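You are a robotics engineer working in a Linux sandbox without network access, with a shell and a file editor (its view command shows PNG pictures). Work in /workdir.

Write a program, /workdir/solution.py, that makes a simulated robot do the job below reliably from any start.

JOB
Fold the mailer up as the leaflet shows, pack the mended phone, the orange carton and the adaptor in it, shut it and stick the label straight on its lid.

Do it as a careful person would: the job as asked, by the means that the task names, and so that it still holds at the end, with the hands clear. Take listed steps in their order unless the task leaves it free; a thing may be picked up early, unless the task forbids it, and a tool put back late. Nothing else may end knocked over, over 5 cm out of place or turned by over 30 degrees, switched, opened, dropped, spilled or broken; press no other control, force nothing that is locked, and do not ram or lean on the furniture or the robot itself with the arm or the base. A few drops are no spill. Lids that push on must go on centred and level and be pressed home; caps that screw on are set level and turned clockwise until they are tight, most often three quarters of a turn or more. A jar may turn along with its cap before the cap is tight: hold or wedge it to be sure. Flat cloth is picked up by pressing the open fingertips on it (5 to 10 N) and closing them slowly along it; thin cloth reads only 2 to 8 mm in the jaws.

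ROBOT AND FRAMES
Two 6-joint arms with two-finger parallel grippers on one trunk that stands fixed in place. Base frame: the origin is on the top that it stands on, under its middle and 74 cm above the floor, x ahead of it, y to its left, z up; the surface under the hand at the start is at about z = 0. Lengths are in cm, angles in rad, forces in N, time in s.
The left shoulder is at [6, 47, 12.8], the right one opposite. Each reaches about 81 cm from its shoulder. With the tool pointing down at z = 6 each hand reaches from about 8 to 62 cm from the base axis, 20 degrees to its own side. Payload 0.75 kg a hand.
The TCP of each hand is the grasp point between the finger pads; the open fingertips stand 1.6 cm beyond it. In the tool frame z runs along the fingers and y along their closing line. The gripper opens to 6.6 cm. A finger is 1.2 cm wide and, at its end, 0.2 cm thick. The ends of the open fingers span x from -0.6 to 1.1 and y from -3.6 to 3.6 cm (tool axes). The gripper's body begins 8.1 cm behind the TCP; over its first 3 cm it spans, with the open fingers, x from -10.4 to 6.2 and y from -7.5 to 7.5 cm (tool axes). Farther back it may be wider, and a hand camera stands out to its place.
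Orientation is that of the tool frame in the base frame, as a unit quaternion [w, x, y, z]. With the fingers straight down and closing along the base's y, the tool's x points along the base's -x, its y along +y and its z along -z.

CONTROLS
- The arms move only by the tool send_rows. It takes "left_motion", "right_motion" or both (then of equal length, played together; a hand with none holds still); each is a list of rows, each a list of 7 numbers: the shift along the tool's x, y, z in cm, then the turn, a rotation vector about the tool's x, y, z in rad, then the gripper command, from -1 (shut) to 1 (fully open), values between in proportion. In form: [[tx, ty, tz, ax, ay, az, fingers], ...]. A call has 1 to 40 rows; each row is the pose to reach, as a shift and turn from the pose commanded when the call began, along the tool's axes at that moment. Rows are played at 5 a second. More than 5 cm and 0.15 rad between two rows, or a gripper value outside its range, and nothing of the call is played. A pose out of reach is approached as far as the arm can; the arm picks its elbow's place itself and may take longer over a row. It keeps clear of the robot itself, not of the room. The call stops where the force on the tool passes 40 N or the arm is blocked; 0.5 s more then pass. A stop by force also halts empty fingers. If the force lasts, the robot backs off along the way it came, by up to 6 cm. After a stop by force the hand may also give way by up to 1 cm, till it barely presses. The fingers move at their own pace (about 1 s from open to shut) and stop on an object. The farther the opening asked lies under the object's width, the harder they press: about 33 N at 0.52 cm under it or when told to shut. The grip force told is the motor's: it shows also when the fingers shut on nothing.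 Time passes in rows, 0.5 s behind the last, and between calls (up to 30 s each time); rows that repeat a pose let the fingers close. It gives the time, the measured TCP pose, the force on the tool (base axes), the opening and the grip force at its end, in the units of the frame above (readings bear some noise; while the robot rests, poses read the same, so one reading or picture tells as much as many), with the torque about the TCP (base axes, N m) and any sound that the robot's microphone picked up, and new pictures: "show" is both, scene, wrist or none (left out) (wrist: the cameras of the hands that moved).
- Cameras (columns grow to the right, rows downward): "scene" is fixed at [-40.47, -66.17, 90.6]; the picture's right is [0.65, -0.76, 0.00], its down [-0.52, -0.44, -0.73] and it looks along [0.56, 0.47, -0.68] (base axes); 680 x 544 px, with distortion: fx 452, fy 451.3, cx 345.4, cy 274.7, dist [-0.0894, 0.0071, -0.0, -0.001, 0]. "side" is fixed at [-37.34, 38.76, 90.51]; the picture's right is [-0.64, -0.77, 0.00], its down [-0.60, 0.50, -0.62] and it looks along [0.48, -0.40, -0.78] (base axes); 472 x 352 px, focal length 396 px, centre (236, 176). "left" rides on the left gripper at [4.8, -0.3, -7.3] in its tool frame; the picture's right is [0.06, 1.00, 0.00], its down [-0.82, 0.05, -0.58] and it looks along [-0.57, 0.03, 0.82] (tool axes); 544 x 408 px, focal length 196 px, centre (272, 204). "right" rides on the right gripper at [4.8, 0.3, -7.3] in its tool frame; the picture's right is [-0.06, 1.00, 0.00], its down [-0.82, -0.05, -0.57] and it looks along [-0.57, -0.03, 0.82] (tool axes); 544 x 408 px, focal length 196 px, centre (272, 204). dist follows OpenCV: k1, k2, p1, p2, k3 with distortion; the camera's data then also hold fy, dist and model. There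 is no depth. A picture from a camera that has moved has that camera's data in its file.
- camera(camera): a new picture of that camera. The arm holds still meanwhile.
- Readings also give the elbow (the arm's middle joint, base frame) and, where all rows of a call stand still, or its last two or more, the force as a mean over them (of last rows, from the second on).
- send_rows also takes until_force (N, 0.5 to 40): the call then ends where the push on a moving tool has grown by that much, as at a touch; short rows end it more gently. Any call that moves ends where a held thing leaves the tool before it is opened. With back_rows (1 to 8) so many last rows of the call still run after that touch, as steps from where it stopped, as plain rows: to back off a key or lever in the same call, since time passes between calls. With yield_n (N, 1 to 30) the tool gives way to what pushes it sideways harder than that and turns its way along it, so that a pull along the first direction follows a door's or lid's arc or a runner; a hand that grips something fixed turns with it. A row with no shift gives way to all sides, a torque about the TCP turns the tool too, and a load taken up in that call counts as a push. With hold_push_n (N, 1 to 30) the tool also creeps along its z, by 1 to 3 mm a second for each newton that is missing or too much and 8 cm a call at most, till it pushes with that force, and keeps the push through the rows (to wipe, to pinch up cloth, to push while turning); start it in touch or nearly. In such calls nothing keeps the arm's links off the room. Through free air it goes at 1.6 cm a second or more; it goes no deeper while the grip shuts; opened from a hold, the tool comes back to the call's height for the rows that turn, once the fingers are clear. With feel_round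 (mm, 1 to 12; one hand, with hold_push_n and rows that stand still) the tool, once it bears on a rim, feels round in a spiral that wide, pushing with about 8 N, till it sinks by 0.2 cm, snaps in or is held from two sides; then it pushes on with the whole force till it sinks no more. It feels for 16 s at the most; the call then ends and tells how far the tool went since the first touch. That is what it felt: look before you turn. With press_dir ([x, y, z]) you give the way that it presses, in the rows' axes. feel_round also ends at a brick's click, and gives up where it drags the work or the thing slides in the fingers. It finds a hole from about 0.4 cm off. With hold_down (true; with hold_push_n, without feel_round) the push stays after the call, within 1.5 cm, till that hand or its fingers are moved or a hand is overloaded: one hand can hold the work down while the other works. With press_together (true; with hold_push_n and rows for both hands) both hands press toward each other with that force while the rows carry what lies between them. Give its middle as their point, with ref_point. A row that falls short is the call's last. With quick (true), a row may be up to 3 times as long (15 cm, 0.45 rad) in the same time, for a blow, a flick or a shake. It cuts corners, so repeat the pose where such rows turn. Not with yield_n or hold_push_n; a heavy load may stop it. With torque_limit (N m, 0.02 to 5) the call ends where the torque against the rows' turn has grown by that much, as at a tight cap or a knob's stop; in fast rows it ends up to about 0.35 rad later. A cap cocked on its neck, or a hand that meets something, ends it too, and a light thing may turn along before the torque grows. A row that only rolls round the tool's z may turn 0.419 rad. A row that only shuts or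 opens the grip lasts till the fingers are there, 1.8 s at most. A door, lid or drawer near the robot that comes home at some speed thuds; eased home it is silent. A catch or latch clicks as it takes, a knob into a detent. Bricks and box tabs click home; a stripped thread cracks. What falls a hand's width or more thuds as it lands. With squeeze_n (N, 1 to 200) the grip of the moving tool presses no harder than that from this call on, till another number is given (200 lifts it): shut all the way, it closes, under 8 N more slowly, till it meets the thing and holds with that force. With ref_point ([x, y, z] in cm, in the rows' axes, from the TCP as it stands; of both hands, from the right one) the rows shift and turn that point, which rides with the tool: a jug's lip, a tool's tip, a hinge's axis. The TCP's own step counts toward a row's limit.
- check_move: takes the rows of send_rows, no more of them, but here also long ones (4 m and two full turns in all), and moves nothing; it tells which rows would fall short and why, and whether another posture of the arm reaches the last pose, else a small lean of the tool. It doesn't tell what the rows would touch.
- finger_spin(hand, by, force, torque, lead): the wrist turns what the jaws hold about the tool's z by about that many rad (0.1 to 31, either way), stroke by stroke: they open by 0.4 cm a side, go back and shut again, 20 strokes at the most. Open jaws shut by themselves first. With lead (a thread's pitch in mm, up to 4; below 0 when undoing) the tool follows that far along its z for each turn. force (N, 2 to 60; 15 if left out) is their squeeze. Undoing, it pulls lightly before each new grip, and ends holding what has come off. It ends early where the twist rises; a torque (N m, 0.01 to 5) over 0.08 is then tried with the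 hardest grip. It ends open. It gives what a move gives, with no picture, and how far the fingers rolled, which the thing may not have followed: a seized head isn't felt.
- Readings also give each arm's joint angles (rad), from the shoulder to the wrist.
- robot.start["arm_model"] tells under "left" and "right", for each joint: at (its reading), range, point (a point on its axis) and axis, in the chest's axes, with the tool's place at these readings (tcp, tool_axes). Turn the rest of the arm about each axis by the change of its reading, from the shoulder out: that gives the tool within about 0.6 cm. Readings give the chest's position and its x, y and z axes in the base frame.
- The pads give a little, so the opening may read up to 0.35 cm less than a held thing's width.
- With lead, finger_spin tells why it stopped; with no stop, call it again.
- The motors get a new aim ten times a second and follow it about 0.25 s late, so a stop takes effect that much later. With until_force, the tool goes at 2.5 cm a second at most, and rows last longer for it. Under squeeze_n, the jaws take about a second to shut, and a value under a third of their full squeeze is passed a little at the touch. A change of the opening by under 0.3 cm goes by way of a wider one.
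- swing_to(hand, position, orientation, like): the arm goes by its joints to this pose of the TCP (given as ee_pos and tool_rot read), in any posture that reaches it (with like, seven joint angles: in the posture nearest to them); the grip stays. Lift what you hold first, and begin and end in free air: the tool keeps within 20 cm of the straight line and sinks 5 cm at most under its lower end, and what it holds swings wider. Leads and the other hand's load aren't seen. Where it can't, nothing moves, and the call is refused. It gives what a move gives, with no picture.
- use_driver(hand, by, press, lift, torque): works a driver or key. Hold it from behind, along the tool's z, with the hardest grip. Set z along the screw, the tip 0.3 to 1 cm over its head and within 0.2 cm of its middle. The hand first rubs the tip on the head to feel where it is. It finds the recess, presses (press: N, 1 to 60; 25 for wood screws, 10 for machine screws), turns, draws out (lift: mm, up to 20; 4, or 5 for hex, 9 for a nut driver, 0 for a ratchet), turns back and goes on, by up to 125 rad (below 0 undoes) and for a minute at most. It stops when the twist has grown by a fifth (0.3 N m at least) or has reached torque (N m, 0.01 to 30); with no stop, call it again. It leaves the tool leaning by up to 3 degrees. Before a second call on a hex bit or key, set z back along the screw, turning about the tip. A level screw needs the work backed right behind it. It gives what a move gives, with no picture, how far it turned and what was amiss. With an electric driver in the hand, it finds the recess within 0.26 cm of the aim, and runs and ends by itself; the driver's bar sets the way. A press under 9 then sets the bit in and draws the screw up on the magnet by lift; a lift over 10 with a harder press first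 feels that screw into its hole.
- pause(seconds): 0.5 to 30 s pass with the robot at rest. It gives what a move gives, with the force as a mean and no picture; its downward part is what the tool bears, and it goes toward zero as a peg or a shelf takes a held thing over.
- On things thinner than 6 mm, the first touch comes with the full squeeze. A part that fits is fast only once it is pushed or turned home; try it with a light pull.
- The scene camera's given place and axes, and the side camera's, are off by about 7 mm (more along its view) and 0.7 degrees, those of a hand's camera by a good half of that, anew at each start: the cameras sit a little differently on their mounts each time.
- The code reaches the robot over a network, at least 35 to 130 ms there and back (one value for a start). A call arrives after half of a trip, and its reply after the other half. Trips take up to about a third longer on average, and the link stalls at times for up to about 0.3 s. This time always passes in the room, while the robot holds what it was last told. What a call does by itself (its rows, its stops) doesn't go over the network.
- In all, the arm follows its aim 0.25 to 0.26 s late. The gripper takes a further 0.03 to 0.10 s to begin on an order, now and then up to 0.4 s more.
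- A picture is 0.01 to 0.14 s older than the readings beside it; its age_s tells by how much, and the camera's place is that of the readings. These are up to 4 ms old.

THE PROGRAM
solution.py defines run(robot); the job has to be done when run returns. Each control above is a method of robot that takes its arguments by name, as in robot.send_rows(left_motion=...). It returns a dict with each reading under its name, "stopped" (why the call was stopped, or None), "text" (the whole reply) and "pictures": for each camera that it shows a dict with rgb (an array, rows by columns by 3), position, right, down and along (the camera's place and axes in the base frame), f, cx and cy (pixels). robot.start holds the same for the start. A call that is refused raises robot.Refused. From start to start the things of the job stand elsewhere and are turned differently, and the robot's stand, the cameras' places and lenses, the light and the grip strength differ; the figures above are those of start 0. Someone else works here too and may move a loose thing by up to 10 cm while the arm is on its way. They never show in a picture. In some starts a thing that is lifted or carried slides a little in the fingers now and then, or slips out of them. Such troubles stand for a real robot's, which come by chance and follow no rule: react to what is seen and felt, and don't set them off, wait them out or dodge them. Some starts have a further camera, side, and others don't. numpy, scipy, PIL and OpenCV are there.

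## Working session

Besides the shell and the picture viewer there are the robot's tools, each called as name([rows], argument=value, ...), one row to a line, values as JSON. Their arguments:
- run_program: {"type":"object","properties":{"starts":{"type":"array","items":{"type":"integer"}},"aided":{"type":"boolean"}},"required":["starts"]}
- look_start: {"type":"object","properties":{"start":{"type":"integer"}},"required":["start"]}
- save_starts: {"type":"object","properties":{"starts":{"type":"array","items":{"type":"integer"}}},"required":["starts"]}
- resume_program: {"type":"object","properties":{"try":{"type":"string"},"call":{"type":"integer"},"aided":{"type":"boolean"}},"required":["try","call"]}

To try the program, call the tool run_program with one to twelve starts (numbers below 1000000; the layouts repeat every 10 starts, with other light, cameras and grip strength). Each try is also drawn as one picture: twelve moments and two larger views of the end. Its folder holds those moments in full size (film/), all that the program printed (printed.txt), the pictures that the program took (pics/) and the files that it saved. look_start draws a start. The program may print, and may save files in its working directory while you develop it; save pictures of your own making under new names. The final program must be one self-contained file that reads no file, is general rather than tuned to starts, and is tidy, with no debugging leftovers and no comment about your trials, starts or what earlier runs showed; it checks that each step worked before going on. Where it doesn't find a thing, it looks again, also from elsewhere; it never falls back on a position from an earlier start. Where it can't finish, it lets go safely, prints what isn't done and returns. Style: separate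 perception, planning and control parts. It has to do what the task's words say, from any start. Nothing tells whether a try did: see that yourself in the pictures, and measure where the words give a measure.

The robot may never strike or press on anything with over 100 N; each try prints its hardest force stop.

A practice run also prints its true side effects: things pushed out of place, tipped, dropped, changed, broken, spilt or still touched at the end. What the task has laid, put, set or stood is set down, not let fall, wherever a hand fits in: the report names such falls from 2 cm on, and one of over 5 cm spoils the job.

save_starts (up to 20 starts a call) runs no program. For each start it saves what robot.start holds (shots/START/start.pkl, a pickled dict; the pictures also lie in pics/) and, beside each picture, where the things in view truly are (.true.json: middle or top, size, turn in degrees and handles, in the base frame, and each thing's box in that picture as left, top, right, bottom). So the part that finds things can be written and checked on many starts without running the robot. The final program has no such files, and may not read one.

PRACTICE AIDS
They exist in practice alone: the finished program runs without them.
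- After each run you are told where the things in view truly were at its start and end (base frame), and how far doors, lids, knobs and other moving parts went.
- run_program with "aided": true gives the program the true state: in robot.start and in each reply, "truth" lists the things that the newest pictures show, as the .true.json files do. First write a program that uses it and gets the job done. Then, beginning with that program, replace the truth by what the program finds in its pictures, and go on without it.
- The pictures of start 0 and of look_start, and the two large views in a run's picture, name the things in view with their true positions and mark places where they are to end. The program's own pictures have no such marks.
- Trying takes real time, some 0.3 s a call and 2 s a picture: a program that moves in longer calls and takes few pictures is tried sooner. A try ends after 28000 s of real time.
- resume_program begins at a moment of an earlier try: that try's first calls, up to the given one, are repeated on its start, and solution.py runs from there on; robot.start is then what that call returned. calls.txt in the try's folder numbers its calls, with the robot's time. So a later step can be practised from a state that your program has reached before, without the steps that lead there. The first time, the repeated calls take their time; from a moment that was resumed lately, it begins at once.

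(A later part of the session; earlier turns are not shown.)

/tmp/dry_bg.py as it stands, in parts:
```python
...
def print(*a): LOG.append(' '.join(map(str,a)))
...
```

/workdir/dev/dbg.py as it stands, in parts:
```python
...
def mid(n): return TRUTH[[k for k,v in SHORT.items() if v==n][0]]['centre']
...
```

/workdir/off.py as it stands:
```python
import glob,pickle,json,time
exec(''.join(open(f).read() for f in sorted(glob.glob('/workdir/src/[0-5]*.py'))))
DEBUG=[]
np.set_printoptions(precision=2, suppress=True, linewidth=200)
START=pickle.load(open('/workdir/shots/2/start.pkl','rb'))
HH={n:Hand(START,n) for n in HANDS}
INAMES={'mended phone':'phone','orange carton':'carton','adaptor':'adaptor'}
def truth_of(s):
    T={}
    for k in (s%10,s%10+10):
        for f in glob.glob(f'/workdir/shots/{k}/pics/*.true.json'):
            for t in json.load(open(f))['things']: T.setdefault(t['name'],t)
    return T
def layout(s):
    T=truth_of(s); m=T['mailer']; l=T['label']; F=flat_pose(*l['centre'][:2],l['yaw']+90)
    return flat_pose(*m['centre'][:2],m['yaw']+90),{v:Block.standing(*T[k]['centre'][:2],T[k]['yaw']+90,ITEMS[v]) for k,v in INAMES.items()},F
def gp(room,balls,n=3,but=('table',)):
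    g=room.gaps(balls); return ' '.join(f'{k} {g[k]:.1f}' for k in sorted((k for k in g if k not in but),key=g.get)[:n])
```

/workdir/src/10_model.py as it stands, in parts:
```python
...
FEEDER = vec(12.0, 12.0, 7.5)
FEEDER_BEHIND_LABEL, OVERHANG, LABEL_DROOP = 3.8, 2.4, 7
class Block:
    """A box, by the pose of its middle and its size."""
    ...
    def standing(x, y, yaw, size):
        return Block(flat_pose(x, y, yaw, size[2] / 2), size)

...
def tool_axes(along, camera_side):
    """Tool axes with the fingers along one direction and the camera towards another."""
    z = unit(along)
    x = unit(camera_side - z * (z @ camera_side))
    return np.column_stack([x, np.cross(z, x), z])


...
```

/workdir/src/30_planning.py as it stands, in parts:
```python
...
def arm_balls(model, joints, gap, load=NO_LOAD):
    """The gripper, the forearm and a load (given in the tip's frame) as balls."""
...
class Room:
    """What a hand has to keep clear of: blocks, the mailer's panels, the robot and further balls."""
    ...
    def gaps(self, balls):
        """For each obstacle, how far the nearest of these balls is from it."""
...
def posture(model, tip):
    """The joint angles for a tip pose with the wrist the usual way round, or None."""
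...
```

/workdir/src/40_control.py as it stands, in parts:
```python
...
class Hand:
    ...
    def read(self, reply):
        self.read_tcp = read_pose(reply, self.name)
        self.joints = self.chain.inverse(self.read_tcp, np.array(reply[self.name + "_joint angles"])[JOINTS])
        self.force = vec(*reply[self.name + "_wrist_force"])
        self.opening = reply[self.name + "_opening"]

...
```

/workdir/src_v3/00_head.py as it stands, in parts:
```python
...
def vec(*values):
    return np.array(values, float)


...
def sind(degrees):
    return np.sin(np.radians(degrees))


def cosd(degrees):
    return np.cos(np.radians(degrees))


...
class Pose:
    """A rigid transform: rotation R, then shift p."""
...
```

View /workdir/pics/a.png

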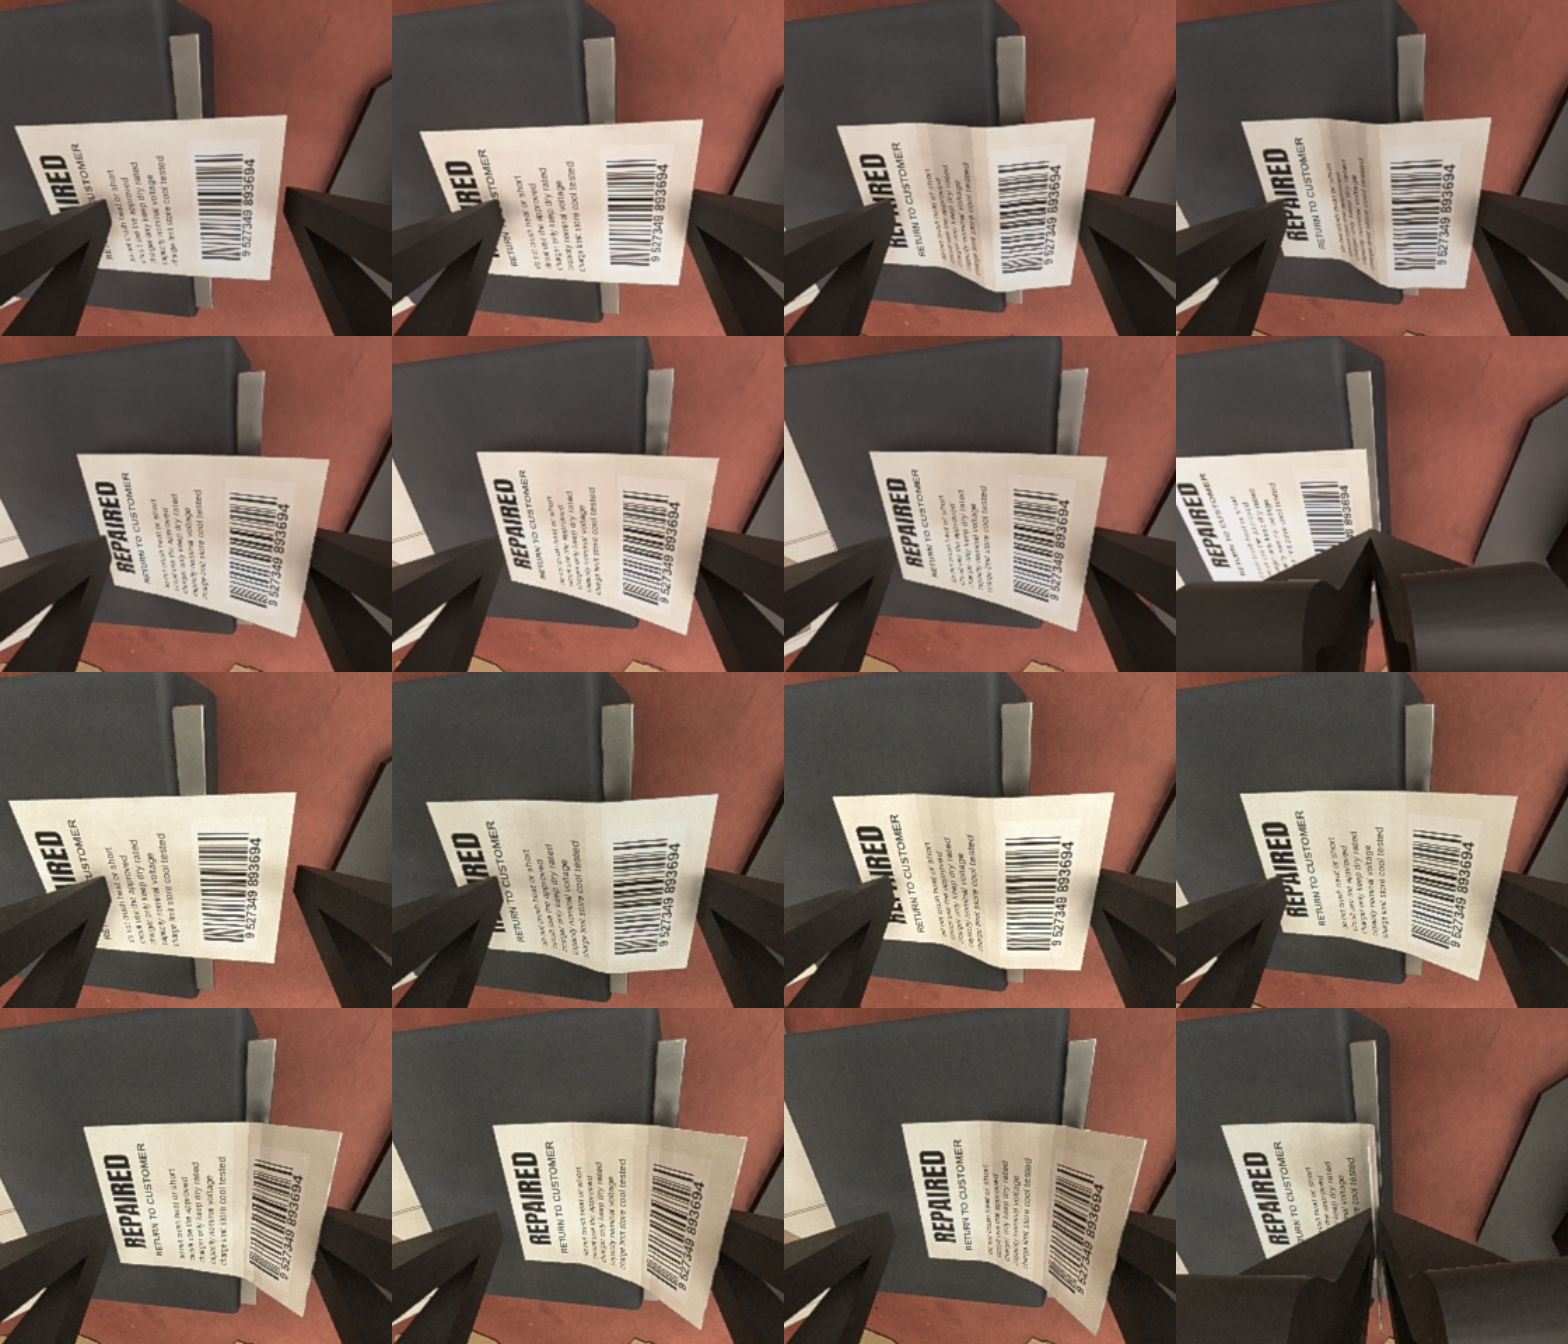

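```bash
cd /workdir && cat > /tmp/q2.py <<'EOF'
exec(open('/workdir/off.py').read())
h=HH['right']; print(h.chain.limits.T, h.chain.points)
def grip(beta,psi,cam,x=-3.6,z=0.0):
    a=vec(cosd(psi)*cosd(beta),sind(psi),-cosd(psi)*sind(beta)); n=vec(sind(beta),0,cosd(beta))
    return Pose((x,-2.0*np.sign(psi)*min(abs(psi)/45,1),z),tool_axes(a,cam*np.cross(n,a)))
for s in (2,8,7,1,3,0,9):
    P,items,F=layout(s); F=F@Pose((0,0,7.5)); mid=F@vec(FEEDER_BEHIND_LABEL,0,0)
    room=Room({'feeder':Block.standing(*mid[:2],F.yaw,FEEDER)}); print('layout',s,F.p[:2],round(F.yaw))
    for beta in (15,30,45,55,65,78):
        row=f' b{beta:2d}'
        for psi in (-90,-75,-60,-45,-30,-15,0,15,30,45,60,75,90):
            best=None
            for cam in(1,-1):
                t=F@grip(beta,psi,cam); q=posture(h.model,t)
                if q is None: continue
                g=room.gaps(arm_balls(h.model,q,3)[4:]); g['feeder']+=1; g['leaflet']+=2; k=min(g,key=g.get)
                if best is None or g[k]>best[0]: best=(g[k],k[0],'+' if cam>0 else '-')
            row+='    ... ' if best is None else f' {best[0]:5.1f}{best[1]}{best[2]}'
        print(row)
EOF
OMP_NUM_THREADS=1 python3 /tmp/q2.py
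```

```text
[[-3.05 -1.82  0.03 -3.05 -1.83 -3.05]
 [ 3.05  1.22  3.11  3.05  2.2   3.05]] [[  6.   -47.01   8.  ]
 [  6.   -47.01  12.8 ]
 [ 15.2  -35.13  39.45]
 [ 27.32 -19.49  42.31]
 [ 33.38 -11.66  43.75]
 [ 33.27 -11.79  33.27]]
layout 2 [ 24.  -46.6] 12
 b15  -0.3t-  -1.2r-  -3.2r-  -5.9r-  -9.3r-    ...     ...   -6.9r+  -3.9r+  -0.9r+   1.2t+   0.4t+  -0.3t+
 b30   0.1t-  -0.9r+  -3.3r-  -5.7r-  -8.0r+    ...     ...   -5.8r+  -3.3r+  -0.3r+   1.7r-   1.5t+   0.1t+
 b45   0.2r+  -0.9r+  -2.5r+  -4.1r-  -6.5r+  -8.3r-  -7.5r-  -4.7r-  -1.5r+   1.0r+   2.0r-   1.8f-   0.5t-
 b55   0.2r+  -0.7r+  -1.8r+  -3.4r+  -6.7r-  -7.6r-  -6.9r-  -4.4r+  -0.9r-   1.7r-   2.1f+   1.6f-   0.9f-
 b65   0.2r+  -0.3r+  -0.8r+  -3.3r-  -5.2r+  -5.8r-  -5.2r-  -2.9r-  -0.4r+   2.1r+   1.8f+   1.2f-   0.4f-
 b78  -3.2t-   0.4r-  -0.3r+  -1.6r+  -2.9r+  -3.1r+  -2.5r-  -0.9r-   1.3r-   1.9f+   1.4f+   0.6t+  -3.2t+
layout 8 [ 23.8 -50.4] 13
 b15  -1.9r-  -3.9r-  -6.6r-  -9.5r-    ...     ...   -6.7r+  -3.9r+  -0.9r+   1.8t+   1.2t+   0.4t+  -0.3t+
 b30  -1.7r+  -4.6r-  -7.0r-  -8.6r+    ...     ...   -5.7r+  -3.5r+  -0.5r+   2.8r+   2.7f+   1.5t+   0.1t+
 b45  -2.7r+  -4.5r+  -5.9r+  -6.5r+  -8.2r-  -7.3r-  -4.7r+  -1.9r+   0.7r+   2.8f+   2.3f+   1.8f-   0.5t-
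 b55  -3.2r+  -4.3r+  -4.9r+  -6.9r+  -8.1r-  -7.2r-  -4.5r+  -1.0r+   1.9r+   2.6f+   2.1f+   1.6f-   0.9f-
 b65  -3.3r+  -3.7r-  -4.8r-  -6.6r-  -6.8r+  -5.9r-  -3.1r-  -0.3r+   2.7f+   2.3f+   1.8f+   1.2f-   0.4f-
 b78  -3.3r+  -3.0r-  -3.8r+  -4.5r+  -4.6r-  -3.5r-  -1.2r-   1.5r-   2.4f+   1.9f+   1.4f+   0.6t+  -3.2t+
layout 7 [ 24.1 -40.2] 8
 b15  -0.3t-   0.4t-   1.2t-   0.2r-  -2.5r-  -5.6r-    ...     ...   -8.7r+  -5.8r+  -2.9r+  -0.9r+  -0.3t+
 b30   0.1t-   1.5t-   2.7f-   1.1r-  -1.9r-  -4.8r-    ...     ...   -7.6r-  -5.7r+  -3.3r+  -0.8r+   0.1t+
 b45   0.5t+   1.8f+   2.3f-   2.3r-  -0.3r-  -3.5r-  -6.1r+  -7.0r+  -6.1r-  -3.9r-  -2.5r-  -0.8r-   0.5t-
 b55   0.9f+   1.6f+   2.1f-   2.6f-   0.1r-  -3.1r-  -5.5r+  -6.4r-  -6.1r+  -3.3r-  -1.7r-  -0.6r-   0.6r-
 b65   0.4f+   1.2f+   1.8f-   2.3f-   0.8r-  -1.6r+  -4.0r+  -4.8r-  -4.5r-  -3.0r+  -1.0r+  -0.2r-   0.4r-
 b78  -3.2t-   0.6t-   1.4f-   1.9f-   2.4f+   0.4r+  -1.4r+  -2.2r+  -2.2r-  -1.3r-  -0.1r-   0.5r+  -3.2t+
layout 1 [ 26.1 -48.7] -8
 b15  -0.3t-   0.4t-   0.9r-  -1.3r-  -4.3r-  -7.3r-    ...     ...   -6.0r+  -2.6r+  -0.5r+   0.4t+  -0.3t+
 b30   0.1t-   1.5t-   1.7r-  -0.8r-  -3.8r-  -6.4r-    ...     ...   -5.4r+  -2.6r+  -0.1r+   1.5t+   0.1t+
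 b45   0.5t+   1.8f+   2.2r+   0.2r-  -2.2r-  -4.8r+  -6.3r-  -6.1r+  -3.4r-  -1.5r+   0.5r-   1.8f-   0.5t-
 b55   0.9f+   1.6f+   2.1f-   1.4r+  -1.9r-  -4.2r+  -5.4r-  -5.2r-  -3.4r+  -0.1r-   1.2r-   1.6f-   0.9f-
 b65   0.4f+   1.2f+   1.8f-   1.7r-  -0.6r+  -2.7r+  -3.7r-  -3.5r-  -2.0r-   0.0r+   1.8f+   1.2f-   0.4f-
 b78  -3.2t-   0.6t-   1.4f-   1.9f-   1.2r+  -0.3r+  -1.0r-  -0.9r-  -0.0r-   1.6r-   1.4f+   0.6t+  -3.2t+
layout 3 [ 26.4 -45.7] 21
 b15  -0.3t-  -1.3r-  -3.5r-  -6.3r-    ...     ...     ...   -3.7r+  -0.9r+   1.8t+   1.2t+   0.4t+  -0.3t+
 b30   0.1t-  -1.5r-  -4.0r-  -6.2r-    ...     ...   -5.9r+  -3.0r+  -0.1r+   3.0r+   2.7f+   1.5t+   0.1t+
 b45   0.4r+  -1.5r+  -3.2r+  -4.4r+  -6.0r+  -6.1r-  -4.3r-  -1.6r+   1.5r+   2.8f+   2.3f+   1.8f-   0.5t-
 b55  -0.1r+  -1.4r+  -2.4r+  -3.8r+  -5.6r+  -5.5r-  -3.7r-  -1.2r+   2.1r+   2.6f+   2.1f+   1.6f-   0.9f-
 b65  -0.3r+  -0.9r+  -1.7r-  -3.4r-  -4.2r+  -4.1r-  -2.4r-   0.2r-   2.7f+   2.3f+   1.8f+   1.2f-   0.4f-
 b78  -3.2t-  -0.2r-  -0.6r+  -1.6r+  -1.8r+  -1.5r-  -0.1r-   2.0r-   2.4f+   1.9f+   1.4f+   0.6t+  -3.2t+
layout 0 [ 29.2 -42.6] -37
 b15    ...    0.4t-   1.2t-   1.8t-   2.3t-   2.6t-   1.8r-  -0.5r-    ...     ...     ...   -5.0r+  -2.2r+
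 b30    ...    1.3t+   2.7f-   3.1f-   3.5f-   3.9f-   2.7r-   0.3r-    ...     ...     ...   -5.2r+  -3.5r+
 b45    ...    1.8f+   2.3f-   2.8f-   3.2f-   3.5f-   3.4r-   1.2r-  -2.6r-    ...     ...   -5.3r-  -4.5r+
 b55    ...    1.6f+   2.1f-   2.6f-   3.0f-   3.3f-   3.5f-   1.9r-  -1.1r-    ...     ...   -5.0r+  -4.7r-
 b65    ...    1.2f+   1.8f-   2.3f-   2.7f-   3.1f-   3.3f-   2.3r-  -0.9r-  -2.9r+  -3.8r+  -4.8r+  -4.8r-
 b78    ...    0.6t-   1.4f-   1.9f-   2.4f-   2.8f-   3.0f+   2.7f-   0.1r-  -2.2r+  -3.1r+  -4.2r+  -4.8r-
layout 9 [ 26.3 -40.2] 27
 b15  -0.3t-   0.4t-  -0.8r-  -3.3r-  -6.2r-    ...     ...   -5.2r+  -2.0r+   0.6r+   1.2t+   0.4t+  -0.3t+
 b30   0.1t-   1.5t-  -0.9r-  -3.4r-  -5.7r-    ...     ...   -4.5r+  -1.7r+   1.4r+   2.7f+   1.5t+   0.1t+
 b45   0.5t+   1.6r+  -0.3r+  -2.1r-  -3.7r+  -5.1r+  -4.8r-  -2.7r-  -0.2r+   2.3r+   2.3f+   1.8f-   0.5t-
 b55   0.9f+   1.6f+   0.4r+  -0.8r+  -3.6r-  -4.4r+  -4.0r-  -2.4r+   0.8r-   2.6f+   2.1f+   1.6f-   0.9f-
 b65   0.4f+   1.2f+   1.3r-  -0.6r-  -2.1r+  -2.7r-  -2.5r-  -0.8r-   1.6r-   2.3f+   1.8f+   1.2f-   0.4f-
 b78  -3.2t-   0.6t-   1.4f-   1.2r+   0.1r+  -0.1r+   0.2r-   1.4r-   2.4f+   1.9f+   1.4f+   0.6t+  -3.2t+
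```

```bash
cd /workdir; wc -l src/*.py; cat src/27_things.py
```

```text
   117 src/00_head.py
   228 src/10_model.py
   289 src/20_vision.py
   234 src/25_track.py
   162 src/27_things.py
   152 src/30_planning.py
   392 src/35_moves.py
   203 src/40_control.py
   764 src/50_job.py
  2541 total


# ---- the things to pack, and the label ----

ON_A_PLANE = (2, 2, 0.01, 0.001, 0.001, 0.3)


def rectangle(back, front, half_width):
    return vec((back, -half_width, 0), (front, -half_width, 0), (front, half_width, 0), (back, half_width, 0))


def rim_of(corners, sides=(0, 1, 2, 3), count=14):
    """Points on a rectangle's sides, short of its corners, and the sides' outsides."""
    ends = [(corners[k], corners[(k + 1) % 4]) for k in sides]
    points = [a + (b - a) * share for a, b in ends for share in np.linspace(0.13, 0.87, count)]
    return np.array(points), np.repeat([np.cross(unit(b - a), EZ) for a, b in ends], count, axis=0)


def match_pattern(views, images, centre, half, inside, around, yaws, allowed=None):
    """Where, in the level square round `centre`, the images are high on one rectangle and low in a larger one round it.

    Gives its pose, and the contrast summed over the views.
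    """
    scale, size = 3, int(np.linalg.norm(around, axis=1).max()) + 1
    half += size
    evidence = np.float32(sum(sample(image, top_view(view, centre, half, scale, centre[2]), 0)
                              for view, image in zip(views, images)))
    ticks = np.arange(len(evidence) - 2 * size * scale) / scale - half + size
    mask = allowed and np.uint8(allowed(centre[0] + ticks[None, :], centre[1] + ticks[:, None]))
    best = None
    for yaw in yaws:
        inner, outer = (np.float32(stencil([corners], yaw, size, scale)) for corners in (inside, around))
        ring = outer * (1 - inner)
        scores = cv2.matchTemplate(evidence, inner / inner.sum() - ring / ring.sum(), cv2.TM_CCORR)
        _, score, _, place = cv2.minMaxLoc(scores, mask)
        if best is None or score > best[1]:
            best = flat_pose(*centre[:2] + ticks[list(place)], yaw, centre[2]), score
    return best


def fit_outline(views, images, frame, rim, height, spreads, reaches=(1.3, 0.9, 0.6, 0.5)):
    """Moves a frame until the outline of a block in it lies where the images fall from high to low.

    The rim is that of the block's top. Also gives the share of the outline that was found.
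    """
    points, outward = rim
    x, steps = np.zeros(6), np.linspace(-1.2, 1.2, 49)
    for reach in reaches:
        matches, numbers = [], []
        for view, image in zip(views, images):
            camera = (frame @ Pose().nudged(x)).inv() @ view.pose
            edge = points - height * np.outer(((camera.p - points) * outward).sum(1) > 0, EZ)
            pixels, normal = view.normals(edge, np.cross(EZ, outward), outward, camera)
            width = max(reach * view.focal[0] / max(view.depth(edge, camera).mean(), 4), 2.5)
            inner, outer = (sample(image, pixels[:, None] + normal[:, None] * (width * steps[:, None] + k))
                            for k in (-1.2, 1.2))
            step, strength = best_step(np.nan_to_num(inner - outer), steps)
            good = (strength > 0.3) & (view.depth(edge, camera) > 2)
            matches.append((view, edge[good], (pixels + normal * width * step[:, None])[good], normal[good] / width))
            numbers.append(np.flatnonzero(good))

        def residuals(d):
            return np.concatenate([((view.project(frame @ Pose().nudged(d) @ edge) - found) * across).sum(1)
                                   for view, edge, found, across in matches])

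        x, _, r = robust_fit(residuals, x, 0.3, np.diag(vec(*spreads) ** -2.0))
    return frame @ Pose().nudged(x), len(set(np.concatenate(numbers)[np.abs(r) < 0.55])) / len(points)


def colour_of(name, view, mailer):
    """Near 1 where a picture has this thing's colour.

    The phone is grey inside a blue frame. In a glare the orange carton is paler than card.
    """
    if name == "phone":
        blue = np.float32(ramp(view.yellow, -0.28, -0.4) * (view.red > 20))
        near_blue = cv2.dilate(blue, np.ones((55, 55) if view.name in HANDS else (9, 9)))
        return np.maximum(ramp(view.yellow, -0.06, -0.2), ramp(view.yellow, 0.02, -0.06) * view.not_red) * near_blue
    if name == "carton":
        green = view.over_table(view.green, -0.55)
        orange = ramp(view.yellow, 0.24, 0.36) * ramp(green, 0.22, 0.12) * ramp(view.bright, -0.5, -0.3)
        pale = np.maximum(ramp(view.yellow, -0.14, -0.06), 0.7 * view.white) * ramp(view.bright, -0.18, 0)
        apart = 1 - cv2.dilate(covered(view, mailer.edges()), np.ones((15, 15) if view.name in HANDS else (7, 7)))
        return np.maximum(orange, 0.8 * pale * apart) * view.not_red
    return view.white


def among_the_things(x, y):
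    return (x > -3) & (x < 54) & (y > -30) & (y < 58) & ((x < 47.5) | (y < 27)) & ((x < 36) | (y > -22))


def locate_item(name, views, mailer, near=None):
    """A thing that lies flat, anywhere on the table or close to the block `near`; None if it is not seen.

    All pictures may suggest a place, but the hand's pictures have to bear it out.
    """
    size, close = ITEMS[name], [view for view in views if view.name in HANDS]
    top = rectangle(-size[0] / 2, size[0] / 2, size[1] / 2)
    colours = {view: colour_of(name, view, mailer) for view in views}
    centre, half = (near.pose.p + size[2] / 2 * EZ, 12) if near else (vec(25, 14, size[2]), 44)
    solid = [np.maximum(colours[view], view.not_red * ~view.card) for view in close]
    for group in (views, close):
        guess, contrast = match_pattern(group, [colours[view] for view in group], centre, half,
                                        top, top + 1.5 * np.sign(top), range(0, 180, 6), among_the_things)
        pose, found = max((fit_outline(close, solid, guess @ flat_pose(0, 0, yaw), rim_of(top), size[2], ON_A_PLANE)
                           for yaw in ((0, 30, -30, 90) if name == "adaptor" else (0,))), key=lambda fit: fit[1])
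        DEBUG.append((contrast, found))
        if contrast > 0.5 and found > 0.65:
            return Block(pose.shifted(-size[2] / 2 * EZ), size)
    return None


def lies_in_box(name, view, mailer):
    """Whether a picture from above the open box shows this thing on its floor."""
    size = ITEMS[name]
    top = rectangle(-size[0] / 2, size[0] / 2, size[1] / 2)
    colour = view.grey if name == "adaptor" else colour_of(name, view, mailer)
    _, contrast = match_pattern([view], [colour], mailer.pose @ vec(0, 0, CARD + size[2]), 10,
                                top, top + 1.5 * np.sign(top), range(0, 180, 10), mailer.is_under)
    DEBUG.append((contrast,))
    return contrast > 0.33


def locate_label(views, near=None):
    """The label's pose on its feeder, with x away from the end that overhangs; None if it is not seen.

    The overhanging end may be bent, so only the rest counts.
    """
    views = [view for view in views if view.name in HANDS]
    images, rest = [view.white for view in views], rectangle(-1.2, LABEL[0] / 2, LABEL[1] / 2)
    on_dark = [view.white - 0.5 * (1 - view.white) * view.not_red * ~view.card for view in views]
    if near:
        centre, half, yaws = near.p, 4, near.yaw + np.arange(-20, 21, 4)
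    else:
        centre, half, yaws = vec(25, -38, FEEDER[2]), 22, range(-80, 81, 5)
    guess, contrast = match_pattern(views, on_dark, centre, half, rest, rectangle(-1.2, 9, FEEDER[1] / 2 - 0.5), yaws)
    pose, found = fit_outline(views, images, guess, rim_of(rest, (0, 1, 2)), 0, ON_A_PLANE)
    DEBUG.append((contrast, found))
    return pose if contrast > 0.9 and found > 0.75 else None


def locate_held_label(views, tip):
    """How far the label stands out of the fingers, and its shift and turn between them; None if it is not there."""
    images, flat = [view.white for view in views], tip @ Pose(R=np.column_stack([EZ, EX, EY]))
    drooping, spreads = flat @ Pose(R=turn(EY, -LABEL_DROOP)), (1.5, 1.5, 0.2, 0.06, 0.1, 0.2)
    fits = [(*fit_outline(views, images, drooping, rim_of(rectangle(0.5, free, LABEL[1] / 2), (0, 1, 2)),
                          0, spreads, (1.2, 0.7, 0.4, 0.25)), free) for free in (5.5, 7, 8.5)]
    pose, found, free = max(fits, key=lambda fit: fit[1] + 0.02 * fit[2])
    held = flat.inv() @ pose
    DEBUG.append((found, held.p, np.degrees(logm(held.R))))
    return (free + held.p[0], Pose((held.p[1], 0, 0), turn(EY, held.yaw))) if found > 0.7 else None


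def locate_stuck_label(views, lid):
    """The label's pose in the frame `lid`, which is where it should lie; None if it does not lie flat there."""
    images, whole = [view.white for view in views], rectangle(-LABEL[0] / 2, LABEL[0] / 2, LABEL[1] / 2)
    yaws = lid.yaw + np.arange(-40, 41, 5)
    guess, _ = match_pattern(views, images, lid.p, 5, whole, whole + 1.5 * np.sign(whole), yaws)
    pose, found = fit_outline(views, images, guess, rim_of(whole), 0, (2, 2, 0.3, 0.02, 0.02, 0.3))
    DEBUG.append((found,))
    return lid.inv() @ pose if found > 0.7 else None
```

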